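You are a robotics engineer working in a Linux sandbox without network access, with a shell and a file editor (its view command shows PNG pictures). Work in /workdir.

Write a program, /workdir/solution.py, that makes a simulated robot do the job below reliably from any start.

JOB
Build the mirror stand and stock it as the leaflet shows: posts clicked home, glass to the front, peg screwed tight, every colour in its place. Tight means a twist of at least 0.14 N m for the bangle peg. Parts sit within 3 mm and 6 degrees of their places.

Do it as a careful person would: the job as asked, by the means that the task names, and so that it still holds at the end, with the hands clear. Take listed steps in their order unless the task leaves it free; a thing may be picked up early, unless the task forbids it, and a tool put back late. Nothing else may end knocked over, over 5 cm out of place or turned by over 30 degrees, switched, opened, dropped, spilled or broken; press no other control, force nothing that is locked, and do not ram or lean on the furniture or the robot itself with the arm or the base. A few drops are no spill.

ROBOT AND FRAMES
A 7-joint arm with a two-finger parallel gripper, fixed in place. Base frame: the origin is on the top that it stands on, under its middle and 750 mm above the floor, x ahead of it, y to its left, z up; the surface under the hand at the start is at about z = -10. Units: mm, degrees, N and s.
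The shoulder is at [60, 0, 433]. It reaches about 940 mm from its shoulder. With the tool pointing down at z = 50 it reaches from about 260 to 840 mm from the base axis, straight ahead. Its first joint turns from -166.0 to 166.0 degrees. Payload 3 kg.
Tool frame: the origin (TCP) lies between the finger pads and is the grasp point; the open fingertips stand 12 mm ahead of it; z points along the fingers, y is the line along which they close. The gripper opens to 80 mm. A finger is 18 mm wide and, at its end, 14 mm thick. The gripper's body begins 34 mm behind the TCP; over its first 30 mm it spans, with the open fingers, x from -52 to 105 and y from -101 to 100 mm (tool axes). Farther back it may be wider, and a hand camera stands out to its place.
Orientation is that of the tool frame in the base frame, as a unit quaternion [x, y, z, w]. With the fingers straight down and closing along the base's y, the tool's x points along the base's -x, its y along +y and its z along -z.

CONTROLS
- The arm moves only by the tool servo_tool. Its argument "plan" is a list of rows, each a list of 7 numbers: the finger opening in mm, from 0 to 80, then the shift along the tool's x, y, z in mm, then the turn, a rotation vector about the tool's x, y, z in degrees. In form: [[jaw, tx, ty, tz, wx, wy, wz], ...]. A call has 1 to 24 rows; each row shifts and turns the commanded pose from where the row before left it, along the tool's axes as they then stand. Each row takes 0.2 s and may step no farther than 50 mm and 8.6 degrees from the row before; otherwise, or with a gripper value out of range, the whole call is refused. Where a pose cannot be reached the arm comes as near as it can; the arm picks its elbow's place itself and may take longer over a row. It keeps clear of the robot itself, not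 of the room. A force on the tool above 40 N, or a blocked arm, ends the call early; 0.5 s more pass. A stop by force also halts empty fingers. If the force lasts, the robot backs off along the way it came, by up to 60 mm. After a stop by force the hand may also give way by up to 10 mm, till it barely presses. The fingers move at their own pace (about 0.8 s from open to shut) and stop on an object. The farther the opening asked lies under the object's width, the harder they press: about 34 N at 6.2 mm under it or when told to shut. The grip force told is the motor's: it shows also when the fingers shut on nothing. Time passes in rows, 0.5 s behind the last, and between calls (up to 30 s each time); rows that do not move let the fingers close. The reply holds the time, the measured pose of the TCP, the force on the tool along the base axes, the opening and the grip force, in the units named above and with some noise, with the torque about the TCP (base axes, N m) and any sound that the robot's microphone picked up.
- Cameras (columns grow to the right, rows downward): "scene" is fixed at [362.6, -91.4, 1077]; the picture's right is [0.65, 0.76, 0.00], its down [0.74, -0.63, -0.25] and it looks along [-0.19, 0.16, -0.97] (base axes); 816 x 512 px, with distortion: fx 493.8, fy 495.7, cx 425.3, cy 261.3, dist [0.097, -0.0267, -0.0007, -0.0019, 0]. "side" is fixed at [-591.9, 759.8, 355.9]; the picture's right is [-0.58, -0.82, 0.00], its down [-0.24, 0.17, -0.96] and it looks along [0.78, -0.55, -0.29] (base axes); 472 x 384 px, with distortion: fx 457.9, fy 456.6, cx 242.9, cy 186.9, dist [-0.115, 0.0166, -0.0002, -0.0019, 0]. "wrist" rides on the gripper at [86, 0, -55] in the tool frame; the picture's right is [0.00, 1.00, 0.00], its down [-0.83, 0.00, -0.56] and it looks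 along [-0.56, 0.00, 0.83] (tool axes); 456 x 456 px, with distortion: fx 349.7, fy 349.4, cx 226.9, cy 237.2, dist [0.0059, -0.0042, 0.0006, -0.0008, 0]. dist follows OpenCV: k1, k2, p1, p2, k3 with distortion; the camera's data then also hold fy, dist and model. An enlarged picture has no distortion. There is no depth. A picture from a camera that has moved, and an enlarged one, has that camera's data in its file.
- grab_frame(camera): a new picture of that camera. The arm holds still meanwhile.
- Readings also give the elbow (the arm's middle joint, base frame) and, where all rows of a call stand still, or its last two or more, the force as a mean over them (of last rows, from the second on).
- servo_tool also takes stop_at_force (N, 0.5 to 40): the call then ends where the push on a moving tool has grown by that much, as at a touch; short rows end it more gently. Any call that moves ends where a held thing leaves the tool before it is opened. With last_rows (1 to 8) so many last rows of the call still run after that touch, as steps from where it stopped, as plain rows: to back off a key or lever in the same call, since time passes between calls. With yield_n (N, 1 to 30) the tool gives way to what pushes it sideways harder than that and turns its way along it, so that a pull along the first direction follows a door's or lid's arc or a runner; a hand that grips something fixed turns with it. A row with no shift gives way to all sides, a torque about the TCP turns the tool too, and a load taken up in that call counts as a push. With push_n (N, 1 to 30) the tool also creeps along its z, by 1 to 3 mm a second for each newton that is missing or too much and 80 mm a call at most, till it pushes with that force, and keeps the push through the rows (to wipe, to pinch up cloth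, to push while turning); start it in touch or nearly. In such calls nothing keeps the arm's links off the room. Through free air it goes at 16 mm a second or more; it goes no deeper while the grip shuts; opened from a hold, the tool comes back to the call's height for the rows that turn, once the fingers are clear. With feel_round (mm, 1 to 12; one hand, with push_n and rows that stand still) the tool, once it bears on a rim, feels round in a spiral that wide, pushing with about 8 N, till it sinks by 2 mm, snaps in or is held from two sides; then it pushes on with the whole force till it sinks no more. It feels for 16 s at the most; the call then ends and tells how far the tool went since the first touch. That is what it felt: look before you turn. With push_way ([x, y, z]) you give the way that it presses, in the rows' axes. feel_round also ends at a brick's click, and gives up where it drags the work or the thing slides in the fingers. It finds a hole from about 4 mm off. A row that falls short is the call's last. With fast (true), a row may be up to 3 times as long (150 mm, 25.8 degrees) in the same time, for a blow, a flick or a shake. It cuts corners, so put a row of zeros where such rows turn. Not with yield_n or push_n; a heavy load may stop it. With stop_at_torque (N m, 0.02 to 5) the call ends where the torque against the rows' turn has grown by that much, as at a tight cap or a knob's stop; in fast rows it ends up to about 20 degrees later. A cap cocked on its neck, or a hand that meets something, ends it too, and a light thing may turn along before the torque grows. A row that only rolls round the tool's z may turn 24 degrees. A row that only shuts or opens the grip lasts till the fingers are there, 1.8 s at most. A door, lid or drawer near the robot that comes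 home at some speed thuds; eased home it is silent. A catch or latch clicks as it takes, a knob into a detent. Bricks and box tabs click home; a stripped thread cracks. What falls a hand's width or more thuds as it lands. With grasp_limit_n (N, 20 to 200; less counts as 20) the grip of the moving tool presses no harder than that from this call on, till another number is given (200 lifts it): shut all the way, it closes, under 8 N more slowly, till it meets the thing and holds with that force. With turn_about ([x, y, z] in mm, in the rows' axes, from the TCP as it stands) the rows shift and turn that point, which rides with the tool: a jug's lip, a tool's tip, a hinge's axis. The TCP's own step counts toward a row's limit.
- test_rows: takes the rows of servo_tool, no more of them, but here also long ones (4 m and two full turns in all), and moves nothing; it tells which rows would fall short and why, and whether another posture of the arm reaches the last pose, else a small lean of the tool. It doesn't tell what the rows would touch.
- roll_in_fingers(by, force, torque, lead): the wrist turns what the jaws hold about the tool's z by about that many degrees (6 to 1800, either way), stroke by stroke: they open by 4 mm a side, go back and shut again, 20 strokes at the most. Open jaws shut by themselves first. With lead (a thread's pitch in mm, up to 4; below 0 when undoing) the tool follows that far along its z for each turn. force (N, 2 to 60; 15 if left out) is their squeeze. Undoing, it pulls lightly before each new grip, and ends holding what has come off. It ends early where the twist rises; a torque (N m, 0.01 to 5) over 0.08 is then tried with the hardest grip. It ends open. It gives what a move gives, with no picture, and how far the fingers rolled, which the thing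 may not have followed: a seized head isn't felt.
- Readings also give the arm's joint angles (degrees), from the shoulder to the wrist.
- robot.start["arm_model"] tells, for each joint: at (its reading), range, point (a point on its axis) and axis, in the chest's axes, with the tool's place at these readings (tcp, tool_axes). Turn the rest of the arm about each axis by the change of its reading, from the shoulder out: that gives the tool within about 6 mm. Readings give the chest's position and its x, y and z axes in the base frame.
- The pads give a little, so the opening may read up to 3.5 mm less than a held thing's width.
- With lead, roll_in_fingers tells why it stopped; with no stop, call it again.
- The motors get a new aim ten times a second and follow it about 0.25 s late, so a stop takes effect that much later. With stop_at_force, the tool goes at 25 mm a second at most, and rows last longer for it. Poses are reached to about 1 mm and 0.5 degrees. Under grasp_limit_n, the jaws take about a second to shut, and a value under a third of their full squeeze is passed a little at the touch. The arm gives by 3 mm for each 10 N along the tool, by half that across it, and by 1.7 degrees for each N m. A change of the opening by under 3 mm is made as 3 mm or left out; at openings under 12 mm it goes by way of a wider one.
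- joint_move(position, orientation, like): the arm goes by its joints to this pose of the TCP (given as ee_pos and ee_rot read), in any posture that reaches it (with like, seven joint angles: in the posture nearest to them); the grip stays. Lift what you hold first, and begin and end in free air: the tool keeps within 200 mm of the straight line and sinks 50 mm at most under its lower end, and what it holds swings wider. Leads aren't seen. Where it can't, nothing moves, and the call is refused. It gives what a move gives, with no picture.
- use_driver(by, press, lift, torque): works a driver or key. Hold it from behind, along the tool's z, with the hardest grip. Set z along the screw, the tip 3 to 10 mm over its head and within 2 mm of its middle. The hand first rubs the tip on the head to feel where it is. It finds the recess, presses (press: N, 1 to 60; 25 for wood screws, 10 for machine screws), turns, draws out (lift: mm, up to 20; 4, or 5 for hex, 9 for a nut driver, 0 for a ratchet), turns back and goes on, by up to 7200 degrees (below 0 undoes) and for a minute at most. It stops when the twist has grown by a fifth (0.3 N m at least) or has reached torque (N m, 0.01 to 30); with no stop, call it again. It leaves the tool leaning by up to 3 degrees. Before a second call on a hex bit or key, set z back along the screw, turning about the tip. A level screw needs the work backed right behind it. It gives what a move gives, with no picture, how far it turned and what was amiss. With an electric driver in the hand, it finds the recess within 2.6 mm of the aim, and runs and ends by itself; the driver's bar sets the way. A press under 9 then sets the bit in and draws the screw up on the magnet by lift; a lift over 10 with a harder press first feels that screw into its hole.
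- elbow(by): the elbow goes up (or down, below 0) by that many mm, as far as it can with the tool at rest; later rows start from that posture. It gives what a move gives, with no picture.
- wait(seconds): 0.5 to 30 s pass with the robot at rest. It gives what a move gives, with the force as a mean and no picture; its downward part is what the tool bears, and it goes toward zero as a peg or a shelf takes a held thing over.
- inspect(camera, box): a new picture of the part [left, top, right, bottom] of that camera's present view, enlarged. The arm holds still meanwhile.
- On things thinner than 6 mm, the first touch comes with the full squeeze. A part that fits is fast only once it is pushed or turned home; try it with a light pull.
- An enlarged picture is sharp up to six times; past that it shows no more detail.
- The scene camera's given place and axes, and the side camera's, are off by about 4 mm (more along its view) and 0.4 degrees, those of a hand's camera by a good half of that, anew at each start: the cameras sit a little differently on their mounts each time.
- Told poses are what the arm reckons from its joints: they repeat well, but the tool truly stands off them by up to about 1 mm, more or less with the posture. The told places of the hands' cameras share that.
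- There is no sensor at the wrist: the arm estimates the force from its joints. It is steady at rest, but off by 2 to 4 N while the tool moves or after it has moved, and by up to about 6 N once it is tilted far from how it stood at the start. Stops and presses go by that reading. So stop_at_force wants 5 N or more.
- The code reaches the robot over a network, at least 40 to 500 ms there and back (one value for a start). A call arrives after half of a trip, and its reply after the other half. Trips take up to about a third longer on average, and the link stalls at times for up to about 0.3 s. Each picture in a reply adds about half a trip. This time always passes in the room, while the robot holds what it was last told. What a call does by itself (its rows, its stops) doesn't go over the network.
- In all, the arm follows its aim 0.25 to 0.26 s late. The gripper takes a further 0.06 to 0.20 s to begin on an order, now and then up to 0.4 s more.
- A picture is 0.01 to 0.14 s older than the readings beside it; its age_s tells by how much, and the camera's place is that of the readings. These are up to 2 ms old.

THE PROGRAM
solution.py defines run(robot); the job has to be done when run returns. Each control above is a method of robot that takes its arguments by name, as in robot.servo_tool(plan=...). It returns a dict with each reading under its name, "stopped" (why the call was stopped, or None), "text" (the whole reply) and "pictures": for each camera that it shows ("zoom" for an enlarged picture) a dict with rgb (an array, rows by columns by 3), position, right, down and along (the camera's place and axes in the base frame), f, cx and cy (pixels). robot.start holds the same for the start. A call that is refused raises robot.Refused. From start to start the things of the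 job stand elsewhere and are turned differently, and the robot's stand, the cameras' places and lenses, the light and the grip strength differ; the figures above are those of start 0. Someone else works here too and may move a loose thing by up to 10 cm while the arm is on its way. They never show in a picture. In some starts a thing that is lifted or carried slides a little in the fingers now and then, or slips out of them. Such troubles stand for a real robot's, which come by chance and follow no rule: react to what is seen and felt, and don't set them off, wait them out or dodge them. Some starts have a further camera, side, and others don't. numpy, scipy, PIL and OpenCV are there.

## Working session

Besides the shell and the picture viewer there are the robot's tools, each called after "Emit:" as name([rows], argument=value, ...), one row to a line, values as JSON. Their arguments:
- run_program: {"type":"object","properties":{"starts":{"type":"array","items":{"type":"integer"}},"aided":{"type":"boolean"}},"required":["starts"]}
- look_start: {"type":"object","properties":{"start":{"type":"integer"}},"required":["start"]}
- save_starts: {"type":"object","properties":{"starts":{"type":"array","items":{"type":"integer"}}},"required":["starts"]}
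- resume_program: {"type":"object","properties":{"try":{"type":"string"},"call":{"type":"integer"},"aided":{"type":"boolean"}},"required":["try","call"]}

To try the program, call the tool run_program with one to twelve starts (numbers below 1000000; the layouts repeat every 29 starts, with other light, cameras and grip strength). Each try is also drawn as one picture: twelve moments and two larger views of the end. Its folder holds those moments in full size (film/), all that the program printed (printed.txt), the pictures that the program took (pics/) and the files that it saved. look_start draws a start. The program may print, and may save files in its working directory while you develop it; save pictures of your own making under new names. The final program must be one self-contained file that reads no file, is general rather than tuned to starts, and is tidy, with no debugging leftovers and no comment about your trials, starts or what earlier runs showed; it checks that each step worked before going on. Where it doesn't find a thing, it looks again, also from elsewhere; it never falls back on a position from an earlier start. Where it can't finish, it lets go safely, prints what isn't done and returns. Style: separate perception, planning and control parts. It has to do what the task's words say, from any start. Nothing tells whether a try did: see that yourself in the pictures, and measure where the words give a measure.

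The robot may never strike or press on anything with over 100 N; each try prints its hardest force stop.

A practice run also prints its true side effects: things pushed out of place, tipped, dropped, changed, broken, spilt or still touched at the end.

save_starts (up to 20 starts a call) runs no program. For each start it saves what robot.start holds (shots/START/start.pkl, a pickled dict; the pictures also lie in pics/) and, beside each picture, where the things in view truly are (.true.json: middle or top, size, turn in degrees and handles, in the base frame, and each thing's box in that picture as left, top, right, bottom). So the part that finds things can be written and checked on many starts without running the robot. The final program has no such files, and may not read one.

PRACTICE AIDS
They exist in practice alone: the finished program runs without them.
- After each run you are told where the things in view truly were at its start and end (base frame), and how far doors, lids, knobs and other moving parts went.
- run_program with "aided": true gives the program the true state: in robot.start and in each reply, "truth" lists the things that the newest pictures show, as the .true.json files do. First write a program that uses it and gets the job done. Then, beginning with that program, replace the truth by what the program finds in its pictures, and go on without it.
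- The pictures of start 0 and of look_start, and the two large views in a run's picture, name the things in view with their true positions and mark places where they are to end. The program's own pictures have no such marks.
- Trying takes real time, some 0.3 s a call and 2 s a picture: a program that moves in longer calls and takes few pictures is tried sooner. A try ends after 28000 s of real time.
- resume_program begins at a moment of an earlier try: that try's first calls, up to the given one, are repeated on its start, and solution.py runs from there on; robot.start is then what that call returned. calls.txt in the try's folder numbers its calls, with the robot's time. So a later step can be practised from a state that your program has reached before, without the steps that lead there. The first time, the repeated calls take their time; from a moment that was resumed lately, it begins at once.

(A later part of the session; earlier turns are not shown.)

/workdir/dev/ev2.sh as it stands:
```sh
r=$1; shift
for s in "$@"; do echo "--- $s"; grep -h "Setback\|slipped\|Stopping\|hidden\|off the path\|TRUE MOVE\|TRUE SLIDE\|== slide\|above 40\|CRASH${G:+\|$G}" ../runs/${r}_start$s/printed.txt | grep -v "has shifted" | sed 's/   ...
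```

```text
                                                                                                                                                                                                                                                                                                                                                                                                                                                                                                                                                                                                                                                                                                                                                                                                                                                                                                                                                                                                                                                                                                                                                                                                                                                                                                                                                                                                                                                                                                                                                                                                                                                                                                                                                                                                                                                                                                                                                                                                                                                                                                                                                                                                                                                                                                                                                                                                                                                                                   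                                        
open: ['red lipstick', 'teal nail polish', 'yellow nail polish'] 1036 s

start 208: the program ran to its end; ended at 1492 s after 934 calls; force stops 0; side effects: none; picture: runs/054_start208/film.png
truly, at the start (base frame, mm): mirror middle [558.0, 94.0, 60.0], turned -126.0 degrees; top rail middle [408.0, 202.0, 12.0], turned -126.0 degrees; bangle middle [60.0, -491.0, 6.0], turned -139.0 degrees; lipstick rack middle [18.0, -294.0, 12.0], turned -139.0 degrees; brush holder middle [-45.0, -395.0, 20.0], turned -125.0 degrees; red lipstick middle [40.0, -437.0, 34.0], turned 25.0 degrees; pink lipstick middle [28.0, -374.0, 34.0], turned -74.0 degrees; orange lipstick middle [7.0, -450.0, 34.0], turned 131.0 degrees; purple lipstick middle [69.0, -332.0, 34.0], turned -139.0 degrees; teal nail polish middle [131.0, -358.0, 31.0], turned -139.0 degrees; yellow nail polish middle [85.0, -397.0, 31.0], turned -139.0 degrees; black powder brush middle [182.0, -428.0, 11.0], turned 134.0 degrees; white blusher brush middle [131.0, -443.0, 59.0], turned -139.0 degrees; grooved post middle [512.0, 201.0, 72.0], turned -126.0 degrees; grooved post middle [477.0, 152.0, 72.0], turned -126.0 degrees; bangle peg middle [447.0, 91.0, 18.0], turned -8.0 degrees
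truly, at the end (base frame, mm): mirror middle [355.0, -202.0, 76.0], turned -133.0 degrees; top rail middle [355.0, -202.0, 145.0], turned -133.0 degrees; bangle middle [212.0, -240.0, 22.0], turned 58.0 degrees; lipstick rack middle [310.0, -117.0, 16.0], turned -133.0 degrees; brush holder middle [390.0, -50.0, 24.0], turned 47.0 degrees; red lipstick middle [343.0, -81.0, 42.0], turned 137.0 degrees; pink lipstick middle [321.0, -105.0, 42.0], turned -43.0 degrees; orange lipstick middle [299.0, -129.0, 42.0], turned 47.0 degrees; purple lipstick middle [276.0, -154.0, 42.0], turned 137.0 degrees; teal nail polish middle [238.0, -178.0, 35.0], turned -73.0 degrees; yellow nail polish middle [272.0, -210.0, 35.0], turned 175.0 degrees; black powder brush middle [406.0, -64.0, 67.0], turned -22.0 degrees; white blusher brush middle [376.0, -37.0, 67.0], turned 141.0 degrees; grooved post middle [415.0, -137.0, 76.0], turned -133.0 degrees; grooved post middle [296.0, -267.0, 76.0], turned -133.0 degrees; bangle peg middle [212.0, -240.0, 40.0], turned 85.0 degrees
                                                                                                                                                                                                                                                                                                                                                                                                                                                                                                                                                                                                                                                                                                                                                                                                                                                                                                                                                                                                                                                                                                                                                                                                                                                                                                                                                                  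                                                                                                                                                                                                                                                                                                                                                                                                                                                                                                                                                                                                                                                                                                                                                                                                                                                                                                                                                                                                                                                                                                                                                                                                                 
open: [] 1560 s

start 209: the program ran to its end; ended at 1143 s after 639 calls; force stops 0; side effects: none; picture: runs/054_start209/film.png
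truly, at the start (base frame, mm): mirror middle [794.0, 307.0, 59.0], turned -136.0 degrees; top rail middle [512.0, 406.0, -3.0], turned -58.0 degrees; bangle middle [318.0, -197.0, 5.0], turned -137.0 degrees; lipstick rack middle [269.0, -3.0, 11.0], turned -137.0 degrees; brush holder middle [202.0, -93.0, 19.0], turned -137.0 degrees; red lipstick middle [288.0, -69.0, 33.0], turned -137.0 degrees; pink lipstick middle [355.0, -8.0, 33.0], turned -137.0 degrees; orange lipstick middle [252.0, -141.0, 33.0], turned 170.0 degrees; purple lipstick middle [322.0, -38.0, 33.0], turned -137.0 degrees; teal nail polish middle [384.0, -62.0, 30.0], turned -137.0 degrees; yellow nail polish middle [332.0, -83.0, 30.0], turned 38.0 degrees; black powder brush middle [442.0, -292.0, 2.0], turned -92.0 degrees; white blusher brush middle [388.0, -147.0, 58.0], turned -137.0 degrees; grooved post middle [768.0, 421.0, 71.0], turned -136.0 degrees; grooved post middle [725.0, 379.0, 71.0], turned -136.0 degrees; bangle peg middle [675.0, 330.0, 23.0], turned 44.0 degrees
truly, at the end (base frame, mm): mirror middle [580.0, 92.0, 75.0], turned -133.0 degrees; top rail middle [580.0, 92.0, 144.0], turned 47.0 degrees; bangle middle [436.0, 53.0, 21.0], turned -120.0 degrees; lipstick rack middle [535.0, 176.0, 15.0], turned -132.0 degrees; brush holder middle [614.0, 242.0, 23.0], turned 47.0 degrees; red lipstick middle [568.0, 213.0, 41.0], turned -42.0 degrees; pink lipstick middle [546.0, 188.0, 41.0], turned -42.0 degrees; orange lipstick middle [524.0, 163.0, 41.0], turned -43.0 degrees; purple lipstick middle [501.0, 139.0, 41.0], turned -134.0 degrees; teal nail polish middle [462.0, 115.0, 34.0], turned 164.0 degrees; yellow nail polish middle [497.0, 82.0, 34.0],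 turned -170.0 degrees; black powder brush middle [628.0, 228.0, 66.0], turned 24.0 degrees; white blusher brush middle [600.0, 256.0, 66.0], turned -176.0 degrees; grooved post middle [639.0, 156.0, 75.0], turned -133.0 degrees; grooved post middle [520.0, 26.0, 75.0], turned -133.0 degrees; bangle peg middle [436.0, 53.0, 39.0], turned 61.0 degrees
                                                                                                                                                                                                                                                                                                                                                                                                                                                                                                                                                                                                                                                                                                                                                                                                                                                                                                                                                                                                                                                                                                                                                                                                                                                                                                                                                                                                                                                                                                                                                                                                                                                                                                                                                                                                                                                                                                                                                                                                                                                                                                                               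                                                                                                                                                                                                                                                                                                                                                                                                                                                    
open: [] 1288 s

start 218: the program ran to its end; ended at 1223 s after 705 calls; force stops 0; side effects: none; picture: runs/054_start218/film.png
truly, at the start (base frame, mm): mirror middle [381.0, 216.0, 59.0], turned -94.0 degrees; top rail middle [196.0, 230.0, 11.0], turned -94.0 degrees; bangle middle [320.0, -523.0, 5.0], turned -43.0 degrees; lipstick rack middle [51.0, -303.0, 5.0], turned 70.0 degrees; brush holder middle [210.0, -520.0, 20.0], turned -91.0 degrees; red lipstick middle [236.0, -442.0, 33.0], turned 98.0 degrees; pink lipstick middle [231.0, -344.0, 33.0], turned -126.0 degrees; orange lipstick middle [414.0, -571.0, 27.0], turned -163.0 degrees; purple lipstick middle [273.0, -361.0, 33.0], turned -57.0 degrees; teal nail polish middle [313.0, -368.0, 30.0], turned -92.0 degrees; yellow nail polish middle [312.0, -428.0, 30.0], turned -91.0 degrees; black powder brush middle [374.0, -338.0, 9.0], turned -37.0 degrees; white blusher brush middle [377.0, -424.0, 59.0], turned -91.0 degrees; grooved post middle [285.0, 284.0, 71.0], turned -94.0 degrees; grooved post middle [281.0, 224.0, 71.0], turned -94.0 degrees; bangle peg middle [276.0, 154.0, 23.0], turned 86.0 degrees
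truly, at the end (base frame, mm): mirror middle [390.0, -138.0, 75.0], turned -99.0 degrees; top rail middle [390.0, -138.0, 144.0], turned 81.0 degrees; bangle middle [292.0, -247.0, 21.0], turned -97.0 degrees; lipstick rack middle [306.0, -92.0, 15.0], turned 81.0 degrees; brush holder middle [335.0, 8.0, 24.0], turned 81.0 degrees; red lipstick middle [314.0, -43.0, 41.0], turned -8.0 degrees; pink lipstick middle [309.0, -76.0, 41.0], turned -99.0 degrees; orange lipstick middle [304.0, -108.0, 41.0], turned 82.0 degrees; purple lipstick middle [299.0, -141.0, 41.0], turned -99.0 degrees; teal nail polish middle [280.0, -182.0, 34.0], turned -160.0 degrees; yellow nail polish middle [327.0, -190.0, 34.0], turned -127.0 degrees; black powder brush middle [355.0, 5.0, 67.0], turned -35.0 degrees; white blusher brush middle [315.0, 11.0, 67.0], turned 8.0 degrees; grooved post middle [404.0, -50.0, 75.0], turned -99.0 degrees; grooved post middle [377.0, -224.0, 75.0], turned 82.0 degrees; bangle peg middle [292.0, -248.0, 39.0], turned 19.0 degrees
                                                                                                                                                                                                                                                                                                                                                                                                                                                                                                                                                                                                                                                                                                                                                                                                                                                                                                                                                                                                                                                                                                                                                                                                                                                                                                                                                                                  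                                                                                                                                                                                                                                                                                                                                                                                                                                                                                                                                                                                                                                                                                                                                                                                                                                                                                                                                                                                                                                                                                                                                                                                                 
open: [] 1357 s

start 205: the program ran to its end; ended at 1307 s after 609 calls; force stops 0; side effects: none; picture: runs/054_start205/film.png
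truly, at the start (base frame, mm): mirror middle [367.0, 296.0, 63.0], turned -100.0 degrees; top rail middle [184.0, 327.0, 15.0], turned -100.0 degrees; bangle middle [370.0, -423.0, 9.0], turned -91.0 degrees; lipstick rack middle [195.0, -325.0, 15.0], turned -91.0 degrees; brush holder middle [215.0, -435.0, 23.0], turned -91.0 degrees; red lipstick middle [256.0, -356.0, 37.0], turned -91.0 degrees; pink lipstick middle [258.0, -266.0, 37.0], turned -91.0 degrees; orange lipstick middle [293.0, -435.0, 37.0], turned 150.0 degrees; purple lipstick middle [244.0, -310.0, 37.0], turned -169.0 degrees; teal nail polish middle [327.0, -273.0, 34.0], turned -41.0 degrees; yellow nail polish middle [316.0, -342.0, 34.0], turned -91.0 degrees; black powder brush middle [408.0, -245.0, 12.0], turned 75.0 degrees; white blusher brush middle [382.0, -338.0, 62.0], turned -91.0 degrees; grooved post middle [278.0, 372.0, 75.0], turned -100.0 degrees; grooved post middle [268.0, 313.0, 75.0], turned -100.0 degrees; bangle peg middle [250.0, 259.0, 21.0], turned -66.0 degrees
truly, at the end (base frame, mm): mirror middle [395.0, -22.0, 79.0], turned -91.0 degrees; top rail middle [396.0, -22.0, 148.0], turned 89.0 degrees; bangle middle [370.0, -423.0, 9.0], turned -91.0 degrees; lipstick rack middle [195.0, -325.0, 15.0], turned -91.0 degrees; brush holder middle [215.0, -435.0, 23.0], turned -91.0 degrees; red lipstick middle [256.0, -356.0, 37.0], turned -91.0 degrees; pink lipstick middle [258.0, -266.0, 37.0], turned -91.0 degrees; orange lipstick middle [293.0, -435.0, 37.0], turned 150.0 degrees; purple lipstick middle [244.0, -310.0, 37.0], turned -169.0 degrees; teal nail polish middle [327.0, -273.0, 34.0], turned -41.0 degrees; yellow nail polish middle [316.0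, -342.0, 34.0], turned -91.0 degrees; black powder brush middle [408.0, -245.0, 12.0], turned 75.0 degrees; white blusher brush middle [382.0, -338.0, 62.0], turned -91.0 degrees; grooved post middle [397.0, 65.0, 79.0], turned -91.0 degrees; grooved post middle [394.0, -111.0, 79.0], turned -91.0 degrees; bangle peg middle [324.0, 170.0, 26.0], turned -117.0 degrees
                                                                                                                                                                                                                                                                                                                                                                                                                                                                                                                                                                                                                                                                                                                                                                                                                                                                                                                                                                                                                                                                                                                                                                                                                                                                                                                                                                                                                                                                                                                                                                                                                                                                                                                                                                                                                                                                                                                                                                                                                                                                                                             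                                                                                                                                                                                                                                                                                                                                                                                                                         
open: ['bangle peg', 'brush holder', 'lipstick rack'] 1339 s

start 222: the program ran to its end; ended at 1245 s after 733 calls; force stops 0; side effects: none; picture: runs/054_start222/film.png
truly, at the start (base frame, mm): mirror middle [393.0, 120.0, 63.0], turned -95.0 degrees; top rail middle [208.0, 135.0, 15.0], turned -95.0 degrees; bangle middle [366.0, -588.0, 9.0], turned -164.0 degrees; lipstick rack middle [48.0, -460.0, 9.0], turned 96.0 degrees; brush holder middle [198.0, -618.0, 23.0], turned -91.0 degrees; red lipstick middle [245.0, -570.0, 37.0], turned 164.0 degrees; pink lipstick middle [323.0, -474.0, 37.0], turned -153.0 degrees; orange lipstick middle [289.0, -607.0, 37.0], turned 147.0 degrees; purple lipstick middle [240.0, -494.0, 37.0], turned -91.0 degrees; teal nail polish middle [279.0, -471.0, 34.0], turned -102.0 degrees; yellow nail polish middle [281.0, -518.0, 34.0], turned 9.0 degrees; black powder brush middle [401.0, -438.0, 11.0], turned -122.0 degrees; white blusher brush middle [365.0, -521.0, 62.0], turned -91.0 degrees; grooved post middle [298.0, 188.0, 75.0], turned -95.0 degrees; grooved post middle [293.0, 128.0, 75.0], turned -95.0 degrees; bangle peg middle [287.0, 58.0, 27.0], turned 85.0 degrees
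truly, at the end (base frame, mm): mirror middle [354.0, -226.0, 79.0], turned -91.0 degrees; top rail middle [354.0, -226.0, 148.0], turned 89.0 degrees; bangle middle [273.0, -350.0, 25.0], turned 135.0 degrees; lipstick rack middle [265.0, -192.0, 19.0], turned -91.0 degrees; brush holder middle [280.0, -90.0, 27.0], turned 89.0 degrees; red lipstick middle [266.0, -143.0, 45.0], turned 179.0 degrees; pink lipstick middle [265.0, -176.0, 45.0], turned 89.0 degrees; orange lipstick middle [265.0, -209.0, 45.0], turned 89.0 degrees; purple lipstick middle [264.0, -242.0, 45.0], turned -91.0 degrees; teal nail polish middle [251.0, -286.0, 38.0], turned -15.0 degrees; yellow nail polish middle [298.0, -287.0, 38.0], turned -35.0 degrees; black powder brush middle [300.0, -91.0, 70.0], turned -35.0 degrees; white blusher brush middle [260.0, -90.0, 70.0], turned 46.0 degrees; grooved post middle [356.0, -138.0, 79.0], turned 89.0 degrees; grooved post middle [353.0, -314.0, 79.0], turned -91.0 degrees; bangle peg middle [273.0, -350.0, 43.0], turned 118.0 degrees
                                                                                                                                                                                                                                                                                                                                                                                                                                                                                                                                                                                                                                                                                                                                                                                                                                                                                                                                                                                                                                                                                                                                                                                                                                                                                                                                                                        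                                                                                                                                                                                                                                                                                                                                                                                                                                                                                                                                                                                                                                                                                                                                                                                                                                                                                                                                                                                                                                                                                                                                                                                                           
open: [] 1364 s

start 228: the program ran to its end; ended at 1513 s after 784 calls; force stops 0; side effects: none; picture: runs/054_start228/film.png
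truly, at the start (base frame, mm): mirror middle [10.0, 492.0, 61.0], turned -46.0 degrees; top rail middle [-124.0, 365.0, 13.0], turned -46.0 degrees; bangle middle [547.0, 41.0, 7.0], turned -39.0 degrees; lipstick rack middle [297.0, -188.0, 7.0], turned 152.0 degrees; brush holder middle [461.0, -89.0, 22.0], turned -39.0 degrees; red lipstick middle [424.0, -8.0, 35.0], turned -39.0 degrees; pink lipstick middle [359.0, 67.0, 35.0], turned -55.0 degrees; orange lipstick middle [514.0, -38.0, 35.0], turned -169.0 degrees; purple lipstick middle [390.0, 21.0, 35.0], turned -39.0 degrees; teal nail polish middle [416.0, 119.0, 32.0], turned -141.0 degrees; yellow nail polish middle [456.0, 33.0, 32.0], turned 94.0 degrees; black powder brush middle [463.0, 206.0, 5.0], turned -83.0 degrees; white blusher brush middle [488.0, 102.0, 61.0], turned -39.0 degrees; grooved post middle [-104.0, 467.0, 74.0], turned -46.0 degrees; grooved post middle [-63.0, 423.0, 74.0], turned -46.0 degrees; bangle peg middle [6.0, 382.0, 19.0], turned 89.0 degrees
truly, at the end (base frame, mm): mirror middle [270.0, 290.0, 77.0], turned -47.0 degrees; top rail middle [270.0, 290.0, 147.0], turned 133.0 degrees; bangle middle [297.0, 146.0, 23.0], turned -121.0 degrees; lipstick rack middle [183.0, 252.0, 17.0], turned -47.0 degrees; brush holder middle [122.0, 336.0, 26.0], turned 133.0 degrees; red lipstick middle [149.0, 289.0, 43.0], turned 44.0 degrees; pink lipstick middle [171.0, 265.0, 43.0], turned 133.0 degrees; orange lipstick middle [194.0, 240.0, 43.0], turned -137.0 degrees; purple lipstick middle [217.0, 216.0, 43.0], turned -47.0 degrees; teal nail polish middle [238.0, 174.0, 36.0], turned -126.0 degrees; yellow nail polish middle [272.0, 207.0, 36.0], turned 32.0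 degrees; black powder brush middle [137.0, 350.0, 69.0], turned 62.0 degrees; white blusher brush middle [107.0, 322.0, 69.0], turned 133.0 degrees; grooved post middle [330.0, 226.0, 78.0], turned -47.0 degrees; grooved post middle [210.0, 354.0, 78.0], turned -47.0 degrees; bangle peg middle [297.0, 144.0, 42.0], turned -67.0 degrees
                                                                                                                                                                                                                                                                                                                                                                                                                                                                                                                                                                                                                                                                                                                                                                                                                                                                                                                                                                                                                                                                                                                                                                                                                                                                                                                                                                                                                                                                                                                                                                                                                                                                                                                                                                                                                                                                                                                                                                                                                                                                                                                                             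                                                                                                                                                                                                                                                                                                                                                                                                                                      
open: [] 1497 s

start 309: the program ran to its end; ended at 1439 s after 682 calls; force stops 0; side effects: none; picture: runs/054_start309/film.png
truly, at the start (base frame, mm): mirror middle [395.0, 219.0, 58.0], turned -95.0 degrees; top rail middle [210.0, 235.0, 10.0], turned -95.0 degrees; bangle middle [368.0, -488.0, 4.0], turned -164.0 degrees; lipstick rack middle [49.0, -360.0, 4.0], turned 96.0 degrees; brush holder middle [200.0, -518.0, 19.0], turned -91.0 degrees; red lipstick middle [247.0, -470.0, 32.0], turned 164.0 degrees; pink lipstick middle [325.0, -374.0, 32.0], turned -153.0 degrees; orange lipstick middle [291.0, -507.0, 32.0], turned 147.0 degrees; purple lipstick middle [242.0, -394.0, 32.0], turned -91.0 degrees; teal nail polish middle [281.0, -371.0, 29.0], turned -102.0 degrees; yellow nail polish middle [282.0, -418.0, 29.0], turned 9.0 degrees; black powder brush middle [403.0, -338.0, 7.0], turned -122.0 degrees; white blusher brush middle [366.0, -421.0, 58.0], turned -91.0 degrees; grooved post middle [300.0, 288.0, 70.0], turned -95.0 degrees; grooved post middle [295.0, 228.0, 70.0], turned -95.0 degrees; bangle peg middle [289.0, 158.0, 22.0], turned 85.0 degrees
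truly, at the end (base frame, mm): mirror middle [389.0, -125.0, 74.0], turned -92.0 degrees; top rail middle [389.0, -125.0, 143.0], turned 88.0 degrees; bangle middle [306.0, -248.0, 20.0], turned -165.0 degrees; lipstick rack middle [300.0, -91.0, 14.0], turned -91.0 degrees; brush holder middle [316.0, 12.0, 23.0], turned -91.0 degrees; red lipstick middle [302.0, -41.0, 40.0], turned 179.0 degrees; pink lipstick middle [300.0, -74.0, 40.0], turned 89.0 degrees; orange lipstick middle [299.0, -108.0, 40.0], turned 89.0 degrees; purple lipstick middle [299.0, -141.0, 40.0], turned -91.0 degrees; teal nail polish middle [285.0, -184.0, 33.0], turned -102.0 degrees; yellow nail polish middle [333.0, -186.0, 33.0], turned -39.0 degrees; black powder brush middle [336.0, 12.0, 66.0], turned 55.0 degrees; white blusher brush middle [296.0, 13.0, 66.0], turned 58.0 degrees; grooved post middle [387.0, -213.0, 75.0], turned -92.0 degrees; grooved post middle [392.0, -37.0, 75.0], turned -91.0 degrees; bangle peg middle [306.0, -248.0, 38.0], turned -156.0 degrees
                                                                                                                                                                                                                                                                                                                                                                                                                                                                                                                                                                                                                                                                                                                                                                                                                                                                                                                                                                                                                                                                                                                                                                                                                                                                                                                                                                           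                                                                                                                                                                                                                                                                                                                                                                                                                                                                                                                                                                                                                                                                                                                                                                                                                                                                                                                                                                                                                                                                                                                                                                                                        
open: [] 1449 s

start 304: the program ran to its end; ended at 1290 s after 681 calls; force stops 0; side effects: none; picture: runs/054_start304/film.png
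truly, at the start (base frame, mm): mirror middle [-1.0, 417.0, 63.0], turned 3.0 degrees; top rail middle [7.0, 233.0, 15.0], turned 3.0 degrees; bangle middle [744.0, 435.0, 9.0], turned -3.0 degrees; lipstick rack middle [639.0, 264.0, 15.0], turned -3.0 degrees; brush holder middle [618.0, 155.0, 18.0], turned -159.0 degrees; red lipstick middle [756.0, 365.0, 37.0], turned 100.0 degrees; pink lipstick middle [583.0, 329.0, 37.0], turned -3.0 degrees; orange lipstick middle [700.0, 344.0, 37.0], turned 111.0 degrees; purple lipstick middle [628.0, 327.0, 37.0], turned -3.0 degrees; teal nail polish middle [601.0, 388.0, 34.0], turned -3.0 degrees; yellow nail polish middle [759.0, 314.0, 34.0], turned 37.0 degrees; black powder brush middle [594.0, 436.0, 63.0], turned -142.0 degrees; white blusher brush middle [660.0, 450.0, 63.0], turned -3.0 degrees; grooved post middle [-56.0, 315.0, 76.0], turned 3.0 degrees; grooved post middle [4.0, 317.0, 76.0], turned 3.0 degrees; bangle peg middle [74.0, 321.0, 27.0], turned -177.0 degrees
truly, at the end (base frame, mm): mirror middle [351.0, 411.0, 79.0], turned 2.0 degrees; top rail middle [351.0, 411.0, 149.0], turned 1.0 degrees; bangle middle [479.0, 334.0, 25.0], turned 163.0 degrees; lipstick rack middle [322.0, 320.0, 19.0], turned 2.0 degrees; brush holder middle [219.0, 330.0, 28.0], turned -178.0 degrees; red lipstick middle [272.0, 318.0, 45.0], turned 2.0 degrees; pink lipstick middle [306.0, 319.0, 45.0], turned 1.0 degrees; orange lipstick middle [338.0, 321.0, 45.0], turned 92.0 degrees; purple lipstick middle [372.0, 321.0, 45.0], turned 2.0 degrees; teal nail polish middle [415.0, 311.0, 38.0], turned -136.0 degrees; yellow nail polish middle [414.0, 358.0, 38.0], turned 67.0 degrees; black powder brush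 middle [218.0, 350.0, 71.0], turned 4.0 degrees; white blusher brush middle [219.0, 310.0, 71.0], turned 138.0 degrees; grooved post middle [263.0, 409.0, 80.0], turned 2.0 degrees; grooved post middle [439.0, 414.0, 80.0], turned 1.0 degrees; bangle peg middle [478.0, 335.0, 44.0], turned -144.0 degrees
                                                                                                                                                                                                                                                                                                                                                                                                                                                                                                                                                                                                                                                                                                                                                                                                                                                                                                                                                                                                                                                                                                                                                                                                                                                                                                                                                                                                                                                                                                                                                                                                                                                                                                                                                                                                                                                                                                                                                                                                                                                                                                                                                                             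                                                                                                                                                                                                                                                                                                                                                                                                      
open: [] 1365 s

start 216: the program ran to its end; ended at 1168 s after 724 calls; force stops 0; side effects: none; picture: runs/054_start216/film.png
truly, at the start (base frame, mm): mirror middle [364.0, 2.0, 61.0], turned -85.0 degrees; top rail middle [179.0, -13.0, 13.0], turned -85.0 degrees; bangle middle [347.0, -703.0, 7.0], turned -91.0 degrees; lipstick rack middle [33.0, -511.0, 7.0], turned 51.0 degrees; brush holder middle [58.0, -708.0, 15.0], turned -145.0 degrees; red lipstick middle [234.0, -635.0, 35.0], turned -91.0 degrees; pink lipstick middle [236.0, -545.0, 35.0], turned -91.0 degrees; orange lipstick middle [260.0, -694.0, 35.0], turned 54.0 degrees; purple lipstick middle [235.0, -590.0, 35.0], turned -91.0 degrees; teal nail polish middle [296.0, -562.0, 32.0], turned -91.0 degrees; yellow nail polish middle [295.0, -622.0, 32.0], turned -91.0 degrees; black powder brush middle [361.0, -563.0, 60.0], turned -91.0 degrees; white blusher brush middle [360.0, -618.0, 60.0], turned -91.0 degrees; grooved post middle [259.0, 54.0, 73.0], turned -85.0 degrees; grooved post middle [264.0, -6.0, 73.0], turned -85.0 degrees; bangle peg middle [270.0, -76.0, 25.0], turned 95.0 degrees
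truly, at the end (base frame, mm): mirror middle [351.0, -322.0, 77.0], turned -92.0 degrees; top rail middle [351.0, -323.0, 146.0], turned 88.0 degrees; bangle middle [268.0, -445.0, 23.0], turned 102.0 degrees; lipstick rack middle [262.0, -288.0, 17.0], turned 88.0 degrees; brush holder middle [279.0, -186.0, 25.0], turned -91.0 degrees; red lipstick middle [263.0, -239.0, 43.0], turned -1.0 degrees; pink lipstick middle [262.0, -272.0, 43.0], turned -91.0 degrees; orange lipstick middle [262.0, -305.0, 43.0], turned -2.0 degrees; purple lipstick middle [260.0, -337.0, 43.0], turned -92.0 degrees; teal nail polish middle [247.0, -382.0, 36.0], turned -20.0 degrees; yellow nail polish middle [295.0, -383.0, 36.0], turned -90.0 degrees; black powder brush middle [299.0, -186.0, 68.0], turned -122.0 degrees; white blusher brush middle [258.0, -185.0, 68.0], turned 58.0 degrees; grooved post middle [354.0, -235.0, 77.0], turned -92.0 degrees; grooved post middle [349.0, -411.0, 77.0], turned 89.0 degrees; bangle peg middle [268.0, -446.0, 41.0], turned -154.0 degrees
                                                                                                                                                                                                                                                                                                                                                                                                                                                                                                                                                                                                                                                                                                                                                                                                                                                                                                                                                                                                                                                                                                                                                                                                                                                                                                                                                                   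                                                                                                                                                                                                                                                                                                                                                                                                                                                                                                                                                                                                                                                                                                                                                                                                                                                                                                                                                                                                                                                                                                                                                                                                                
open: [] 1339 s
```

```bash
cd /workdir/dev; N=25 bash ev2.sh 054 154 202 205
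```

```text
--- 154
[90] TRUE SLIDE grooved post [ 1.36 1.15 29.45]
The second post has slipped out of the hand.
Setback: the hand is empty
Setback: the fingers did not get hold of the second post
Setback: the second post is not where it was
Setback: the second post is not where it was
Stopping: a step does not work out
--- 202
Setback: the red lipstick is not in its place
Setback: there is no way to move the red lipstick
Setback: there is no way to move the red lipstick
Stopping: there is no way to move the red lipstick
--- 205
[120] TRUE MOVE bangle peg [250, 259, 21] [254, 260, 20] 90 tcp [268.2, 313.5, 125.3]
[286] TRUE SLIDE bangle peg [ 90.07 -12.07 36.24]
Setback: the arm was stopped on its way
The bangle peg has slipped out of the hand.
Setback: the arm was stopped on its way
The bangle peg has slipped out of the hand.
Stopping: the bangle peg is not to be found
```

```bash
cd /workdir/dev; cat parts/64_hand.py
```

```text
TIGHT, SCREW_TWIST = 0.14, 0.33  # N m
PUSH, SCREW_GRIP = 12.0, 26.0  # N
RING = np.array([pose(yaw=a)[:3, 0] for a in (0, 180, 60, 240, 120, 300)])
PROBES = (np.vstack([(0, 0, 0), 1.3 * RING]),  # level offsets at which a seat is tried; x runs along the pads
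          np.vstack([(0, 0, 0), 2.6 * RING[:2], 4.4 * RING[:2], 2.6 * RING[2:], 6.2 * RING[:2]]))


class Fitter:
    """Takes parts and fits them into their seats."""

    def __init__(self, arm, world, scout):
        self.arm, self.world, self.scout = arm, world, scout
        self.part = self.grasp = None  # the part in the hand and how it is held
        self.origin = None  # the seat that it was taken from

    def hold(self, part, grasp):
        self.part, self.grasp = part, grasp
        self.scout.load = Boxes() if part is None else part.kind.shape.boxes.at(inv(grasp.T))

    def travel_to(self, tool, station):
        self.scout.target = station.tool
        q = solve_joints(tool[None], station.q, 40)[0]
        if np.isnan(q).any():
            q = postures(tool, self.world.obstacles())[0][0]
        if np.isnan(q).any():
            raise Setback("the arm does not reach there")
        self.scout.travel(q, [blend(tool, station.tool, t) for t in (0.33, 0.67, 1)])

    def has_dropped(self):
        """Whether the part has left the fingers; it then counts as lost below the hand."""
        if self.part is None or self.arm.width > min(self.grasp.width - 3, 6):
            return False
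        print(f"The {self.part.name} has slipped out of the hand.")
        self.part.last_place = self.arm.tool[:3, 3]
        self.hold(None, None)
        self.arm.set_jaw(14)
        return True

    def check_grip(self):
        if self.has_dropped():
            raise Moved("the hand is empty")

    def reach_in(self, goal):
        """Brings the empty fingers to a pose, trying aside where they land on a rim; tells whether they got there."""
        arm, back = self.arm, unit((self.arm.tool - goal)[:3, 3])
        arm.move(shifted(goal, 24 * back), step=5, stop_at_force=9)
        for aside in (0, 0, 0.9, -0.9, 1.8, -1.8):
            away = max(apart(arm.tool, goal)[0], 16)
            for distance in (away + 7, away + 4.5, away + 2):
                arm.move(shifted(goal @ pose(aside), distance * back))
            stopped = arm.move(goal @ pose(aside), step=3, stop_at_force=9)
            log('at grasp', stopped, (inv(goal) @ arm.tool)[:3, 3], rotvec(inv(goal) @ arm.tool))
            if not stopped or apart(arm.tool, goal)[0] <= 2 + abs(aside):
                return True
        return False

    def pick(self, part, take):
        arm = self.arm
        self.travel_to(take.clear, take)
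        arm.set_jaw(take.opening)
        planned = part.T
        if not self.scout.check(part):
            self.world.mishaps.append(take.tool)
            raise Moved(f"the {part.name} is not where it was")
        goal = part.kind.aligned(part.T, planned) @ take.grasp.T
        if max(np.divide(apart(goal, planned @ take.grasp.T), (3, 4))) > 1:
            raise Moved(f"the {part.name} has shifted")
        if apart(arm.tool, take.clear)[0] > 10:
            self.travel_to(take.clear, take)
            arm.set_jaw(take.opening)
        arm.move(shifted(goal, take.clear[:3, 3] - take.tool[:3, 3]))
        blocked = not self.reach_in(goal)
        if not blocked:
            arm.set_jaw(0)
            log('grip', arm.width, take.grasp.width, arm.reading['grip_force'], arm.force)
        if blocked or not -4.5 < arm.width - take.grasp.width < 3:
            arm.set_jaw(take.opening)
            arm.move(take.clear, step=12)
            part.lose()
            raise Setback(f"the fingers did not get hold of the {part.name}")
        miss = inv(goal) @ arm.tool  # the closing fingers put right what is missed across them
        miss = twist([miss[0, 3], 0, miss[2, 3], 0, rotvec(miss)[1], 0])
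        self.hold(part, Grasp(take.grasp.T @ miss, take.grasp.width))
        self.origin, part.T, part.taken = present_seat(self.world, part, part.T), None, True
        self.lift()

    def lift(self):
        """Lifts the held part clear of where it was, and looks whether it has come along all the way."""
        self.arm.nudge((self.origin.entry + HOVER) * UP, step=10)
        self.check_grip()
        slid = self.look_at_held(5)[0]
        if slid:
            self.arm.nudge(slid * UP, step=10)
            self.check_grip()
        if slid > 12:
            raise Moved(f"the {self.part.name} has slid toward the fingertips")

    def look_at_held(self, least=0.0):
        """Takes the hold on the part from a look at it; tells how far it has slid and swung, unless that is little."""
        kind, held = self.part.kind, inv(self.grasp.T)
        view = self.arm.look(kind.shape.boxes.at(self.arm.tool @ held).corners(), 14)
        held, score = fit_in_hand(view, kind, held)
        log('held', score, (held @ self.grasp.T)[:3, 3], rotvec(held @ self.grasp.T))
        keep('held', view=view, name=self.part.name, T=held, T0=inv(self.grasp.T))
        slid, swung = apart(inv(held), self.grasp.T)
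        if score < 0.3 or slid < least:
            return 0.0, 0.0
        self.hold(self.part, Grasp(inv(held), self.grasp.width))
        return slid, swung

    def bring(self, give, seat):
        """Carries the held part over a seat and looks at both; gives the station and the tool's goal."""
        world, part, watch = self.world, self.part, seat.final
        for _ in range(4):
            self.travel_to(raised(give.tool, seat.entry + HOVER - give.height), give)
            self.check_grip()
            if watch:
                watch = self.scout.track_board(part)
                seat = world.seat(part)
            if self.look_at_held()[1] > 25 and seat.final:
                break
            goal = part.kind.aligned(seat.T, give.tool @ inv(self.grasp.T)) @ self.grasp.T
            if max(np.divide(apart(raised(goal, seat.entry + HOVER), self.arm.tool), (4, 2.5))) < 1:
                return give, goal
            give = plan_release(world, part, self.grasp, seat)
            if give is None:
                break
        raise Setback(f"the {part.name} cannot be put there as it is held")

    def sink(self, goal, height, step):
        """Pushes down toward a height over the goal for as long as the part gives; tells how high it ends."""
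        before, above = np.inf, (self.arm.tool - goal)[2, 3]
        while above > height + 1 and above < before - 0.5:
            self.check_grip()
            self.arm.nudge((height - above) * UP, step=step, stop_at_force=PUSH)
            before, above = above, (self.arm.tool - goal)[2, 3]
            log('sink', bool(self.arm.reading['stopped']), self.arm.tool[:3, 3] - goal[:3, 3], self.arm.force)
        return above

    def insert(self, goal, seat, height, offsets):
        """Brings the held part into its seat, trying aside where it lands on the rim; tells whether it went in."""
        arm, foot = self.arm, inv(self.grasp.T)[:3, 3]
        for offset in apply(pose(yaw=yaw_of(goal, 1) - 90), offsets):
            past = pose(yaw=-0.8 * np.sign(yaw_of(inv(goal) @ arm.tool)))  # the wrist stops short of small turns
            if arm.move(raised(goal, seat.entry + 8) @ past, stop_at_force=PUSH + 3):
                break
            arm.move(raised(goal, seat.entry + 6))
            lean = (goal - arm.tool)[:3, :3] @ foot * (1, 1, 0)
            arm.move(shifted(goal, offset + lean + (seat.entry + 3) * UP))
            log('above', arm.tool[:3, 3] - goal[:3, 3] - lean, rotvec(arm.tool @ inv(goal)), arm.force)
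            inside = max(height, seat.entry - 7)
            if (self.sink(goal, inside, 1.3) < max(inside + 1.5, seat.entry - 4)
                    and self.sink(goal, max(height, min(inside, 3)), 2.5) < max(height + 2.5, seat.entry - 13, 9)):
                return True
        arm.move(raised(goal, seat.entry + HOVER))
        return False

    def press(self, force):
        missing = force - max(0, self.arm.force[2] - 2)
        self.arm.nudge(-UP * (7 + 0.35 * force), step=0.8, stop_at_force=max(5.0, missing))

    def put(self, give, seat):
        arm, part = self.arm, self.part
        for offsets in PROBES:
            give, goal = self.bring(give, seat)
            arm.sounds = ""
            if self.insert(goal, seat, give.height, offsets):
                break
        else:
            raise Setback(f"the {part.name} does not go into its place")
        if not give.height:
            self.press(seat.press)
            if part.kind is POST and seat.final and not arm.sounds:
                self.press(seat.press + 6)
            log('pressed', arm.tool[:3, 3] - goal[:3, 3], arm.force, arm.sounds)
        self.check_grip()
        fast = self.screw() if seat.threaded else part.kind is not POST or bool(arm.sounds)
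        arm.set_jaw(give.opening, grasp_limit_n=200)
        part.T = goal @ inv(self.grasp.T)
        self.hold(None, None)
        arm.nudge(give.clear[:3, 3] - give.tool[:3, 3], step=12)
        if seat.final:
            self.confirm(part, fast)
        else:
            self.scout.check(part)

    def confirm(self, part, fast):
        """Looks whether a part sits in its place; it is done if it has also been made fast."""
        self.scout.track_board(part)
        seat = self.world.seat(part)
        part.T = seat.T
        if not self.scout.check(part, None if part.kind is BANGLE else seat):
            raise Setback(f"the {part.name} is not in its place")
        off, angle = part.kind.misfit(part.T, seat.T)
        part.placed = fast and (seat.threaded or (off < (2.3 if part.kind is BANGLE else 3) and angle < 4))
        log('placed', part.name, part.placed, off, angle)
        if part.placed:
            part.T = seat.T

    def press_home(self, part):
        """Presses on a part that has entered its seat; it is done if its top is then where it belongs."""
        arm, seat = self.arm, self.world.seat(part)
        station = plan_press(self.world, apply(part.T, (0, 0, part.kind.height)))
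        if station is not None:
            self.travel_to(station.clear, station)
            arm.set_jaw(0)
            arm.move(raised(station.tool, 3), step=4, stop_at_force=PUSH)
            home = raised(station.tool, (seat.T - part.T)[2, 3] - TIPTOE)
            self.sink(home, 1, 1.0)
            self.press(seat.press)
            log('pressed home', (arm.tool - home)[2, 3])
            if abs(arm.tool - home)[2, 3] < 2.4:
                part.T, part.placed = seat.T, True
            arm.move(station.clear, step=12)

    def screw_home(self, part):
        """Takes hold of the peg where it stands on its stud and screws it tight."""
        arm, seat = self.arm, self.world.seat(part)
        station = min(giving_stations(self.world, part, seat, part.kind.grasps), key=lambda s: s.cost, default=None)
        if station is not None:
            self.travel_to(station.clear, station)
            arm.set_jaw(56)
            arm.move(raised(station.tool, 2), step=4, stop_at_force=PUSH)
            arm.set_jaw(0)
            fast = self.screw()
            arm.set_jaw(56, grasp_limit_n=200)
            arm.nudge(UP * BACK, step=12)
            self.confirm(part, fast)

    def shove(self, by):
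        """Moves the hand on stroke by stroke, for as long as what it pushes gives way."""
        arm, start, way = self.arm, self.arm.tool, unit(by)
        for _ in range(3 + int(norm(by) / 24)):
            left = norm(by) - (arm.tool - start)[:3, 3] @ way
            if left < 1.5 or norm(arm.force) > 30:
                return
            arm.nudge(min(left, 36) * way, step=1.6, stop_at_force=20)

    def heave(self, by):
        """Pushes a heavy thing in short strokes that rise, so that the fingers do not wedge it against the table."""
        arm, start, way = self.arm, self.arm.tool, unit(by)
        up = start[:3, 2] / start[2, 2]
        for _ in range(2 + int(norm(by) / 4)):
            arm.nudge(11 * way + 7 * up, step=1.4, stop_at_force=20)
            gone = (arm.tool - start)[:3, 3]
            if (gone - gone[2] * up) @ way > norm(by) - 3:
                return
            arm.nudge(-7 * way)
            arm.nudge(1.5 * way - (gone[2] + 0.5) * up, step=2.5, stop_at_force=9)

    def slide(self, slide):
        """Slides a thing along and looks where it is then; gives the shift that it made."""
        arm, station, before = self.arm, slide.station, slide.T[:3, 3].copy()
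        self.travel_to(station.clear, station)
        arm.set_jaw(station.opening)
        if self.reach_in(station.tool):
            arm.set_jaw(station.opening if slide.play.any() else 0)
            (self.heave if slide.T is self.world.board else self.shove)(slide.play + slide.by)
            log('slid', (arm.tool - station.tool)[:3, 3], slide.by, slide.play, arm.force, arm.width)
            share = norm((arm.tool - station.tool)[:3, 3] - slide.play) / norm(slide.by)
            self.world.slide(slide.T, slide.motion(share))
            arm.set_jaw(station.opening)
            arm.nudge(-0.7 * slide.play)
        else:
            self.world.mishaps.append(station.tool)
        arm.nudge(station.clear[:3, 3] - station.tool[:3, 3], step=12)
        if slide.T is self.world.board:
            self.scout.find_board()
        else:
            self.scout.review(self.scout.look_over(slide.T[:3, 3]))
        return slide.T[:3, 3] - before

    def set_down(self):
        """Gets the hand empty: the part goes back to where it was, or to another free place."""
        world, part = self.world, self.part
        for seat in [self.origin] + resting_places(world, part, self.origin.T):
            give = plan_release(world, part, self.grasp, seat)
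            try:
                if give is not None:
                    self.put(give, seat)
            except Setback as setback:
                print("Setback:", setback)
            if self.part is None:
                return
        self.arm.nudge(UP * (world.table - self.arm.tool[2, 3]), step=3, stop_at_force=8)
        self.arm.set_jaw(np.clip(self.arm.width + 7, 14, 80), grasp_limit_n=200)
        self.hold(None, None)
        self.arm.nudge(UP * BACK, step=12)

    def screw(self):
        """Turns the peg stroke by stroke; it is tight if enough twist falls away when the fingers open."""
        arm = self.arm
        start, turned = arm.tool, 0.0
        low, high = roll_range(start, arm.joints, self.world.obstacles())
        log('range', low, high)
        while turned < 360 * (STUD_TURNS + 3) and high > low:
            begin = yaw_of(inv(start) @ arm.tool)
            end = start @ pose(z=STUD_PITCH * min((turned + high - begin) / 360, STUD_TURNS), yaw=high)
            if arm.move(end, stop_at_torque=SCREW_TWIST, grasp_limit_n=SCREW_GRIP):
                arm.move(arm.tool @ pose(yaw=1.5))
            turned += yaw_of(inv(start) @ arm.tool) - begin
            twisting = arm.reading["torque"][2]
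            arm.set_jaw(52)
            log('stroke', turned, twisting, twisting - arm.reading["torque"][2], arm.tool[:3, 3] - start[:3, 3])
            if twisting - arm.reading["torque"][2] > 1.5 * TIGHT:
                return True
            arm.move(end @ pose(yaw=low - high))
            arm.set_jaw(0)
        return False
```

```bash
cd /workdir/dev; cat lg.sh; bash lg.sh 054 154 80 135 | cut -c1-200
```

```text
sed 's/  */ /g' /workdir/runs/${1}_start$2/printed.txt | awk -F'[][]' -v a=$3 -v b=$4 '{if($1=="" && $2!="")n=$2+0} n>=a && n<=b && NF>0' | grep -v "^ *$" | grep -v "${X:-MARK}" | sed 's/(the readings.*//; s/; the commanded pose.*//' | cut -c1-${W:-190}
[85] at grasp False [ 0.14 -0.33 0.18] [ 0.09 0.07 -0.22]
[86] grip 21.6 22 26.3 [-0.37 -1.44 1.32]
[88] held 0.82 [ 0.01 -0.03 -0.5 ] [-0.05 0.05 -0.01]
[88] carry True 0
[90] TRUE SLIDE grooved post [ 1.36 1.15 29.45]
[91] board 0.8 [ 0.11 -0.39 -0. ] -0.16
[92] held 0.73 [ 3.06 0.36 27.8 ] [-0.5 0.1 0.16]
[92] carry True 0
The second post has slipped out of the hand.
Setback: the hand is empty
[106] tray shift False 0.52
[106] tray shift False 0.0
[106] relocate mirror 0.72 0.49 0.13
[106] relocate top rail 0.77 0.47 0.37
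[106] relocate bangle peg 0.83 0.59 0.69
[106] spot second post 0.46 [640.59 228.76 79.84 -0.01 0.03 1. ]
[112] spot second post 0.47 [639.23 226.32 79.93 -0.04 0.01 1. ]
[122] tray shift False 0.18
[122] tray shift False 0.51
[122] relocate top rail 0.07 0.55 0.09
[122] relocate bangle peg 0.71 0.46 0.88
[122] relocate pink lipstick 0.8 0.39 0.03
[122] relocate teal nail polish 0.78 0.14 0.49
[122] spot second post 0.51 [534.4 229.59 28.02 -0.61 -0.79 -0. ]
[128] spot second post 0.47 [527.67 231.81 27.81 -0.62 -0.78 -0. ]
```

```bash
cd /workdir/dev; cat parts/70_job.py
```

```text
# ======================================================================= the job


class Job:
    def __init__(self, robot):
        self.arm, self.world = Arm(robot), World()
        self.scout = Scout(self.arm, self.world)
        self.fitter = Fitter(self.arm, self.world, self.scout)
        self.slides = []  # the poses of the things that were slid, with their shifts
        self.uneasy = False  # whether something went wrong that may have upset the work
        self.doubts = 0  # how often in a row no plan was found
        self.pressed = set()  # the parts that have been pressed home in vain since they were last taken

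    def work_on(self, parts):
        for part in parts:
            if self.world.depth_in_seat(part, part.T) and part.kind is PEG:
                return self.fitter.screw_home(part)
            if self.world.depth_in_seat(part, part.T) and part.kind is not BANGLE and part not in self.pressed:
                self.pressed.add(part)
                return self.fitter.press_home(part)
        plan = plan_step(self.world, parts)
        self.doubts = self.doubts + 1 if plan is None else 0
        if plan is None:
            for part in parts:
                part.lose()
            raise (Setback if self.doubts < 3 else DeadEnd)(f"there is no way to move the {parts[0].name}")
        if isinstance(plan, Slide):
            log('== slide', plan.T[:3, 3], plan.by)
            return self.slides.append((plan.T, self.fitter.slide(plan)))
        take, give, seat, part = plan
        log('==', part.name, take.cost, give.cost, 'lean', take.grasp.lean, take.grasp.T[:3, 3], 'h', give.height, take.q, give.q)
        self.pressed.discard(part)
        self.fitter.pick(part, take)
        return self.fitter.put(give, seat)

    def open_parts(self, names):
        return [self.world.parts[name] for name in names if not self.world.parts[name].placed]

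    def advance(self, names):
        """Does the next thing that a step needs; tells whether there was nothing left."""
        if self.uneasy:
            self.uneasy = False
            self.scout.inspect_work()
        self.scout.find_lost()
        parts = self.open_parts(names)
        if parts:
            mark(self)
            self.work_on(parts)
        return not parts

    def make_room(self):
        slide = plan_board_slide(self.world)
        if slide:
            self.fitter.slide(slide)
        return True

    def put_trays_back(self):
        """Slides a tray back that was slid aside; tells whether none is left that can be."""
        for tray in (self.world.parts_tray, self.world.stock_tray):
            back = -sum((by for T, by in self.slides if T is tray), np.zeros(3))
            for by in np.outer((0.95, 0.8, 0.65, 0.5), back) if norm(back) > 25 else ():
                slide = Slide(tray, by)
                if slides_freely(self.world, slide) and plan_hand(self.world, slide):
                    self.slides.append((tray, self.fitter.slide(slide)))
                    return False
        return True

    def persist(self, tries, action, *arguments):
        """Repeats an action till it tells that it is through, recovering from setbacks."""
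        for _ in range(tries):
            try:
                if action(*arguments):
                    return True
            except (Setback, ValueError) as setback:
                print("Setback:", setback)
                with contextlib.suppress(Setback):
                    self.recover(setback)
        return False

    def recover(self, setback):
        """Gets the hand empty, and keeps in mind where things went wrong."""
        fitter = self.fitter
        self.arm.set_jaw(self.arm.jaw)
        self.uneasy = not isinstance(setback, Moved) and len(self.open_parts(KINDS)) < len(KINDS)
        if not fitter.has_dropped() and self.scout.target is not None and not isinstance(setback, Moved):
            self.world.mishaps.append(self.scout.target)
        if fitter.part is not None:
            fitter.set_down()

    def do(self):
        if not self.persist(3, self.scout.survey):
            raise DeadEnd("not all things on the table could be made out")
        self.persist(2, self.make_room)
        for _ in range(3):
            for names in STEPS:
                if not self.persist(10 + 5 * len(names), self.advance, names):
                    raise DeadEnd("a step does not work out")
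            self.persist(6, self.put_trays_back)
            self.persist(3, self.scout.inspect_work)
            if not self.open_parts(KINDS):
                return


def run(robot):
    job = Job(robot)
    try:
        job.do()
    except DeadEnd as reason:
        print("Stopping:", reason)
        job.persist(6, job.put_trays_back)
        job.persist(3, job.scout.withdraw)
    left = [part.name for part in job.open_parts(KINDS)]
    print("Not done: " + ", ".join(left) if left else "The mirror stand is built and stocked.")
```

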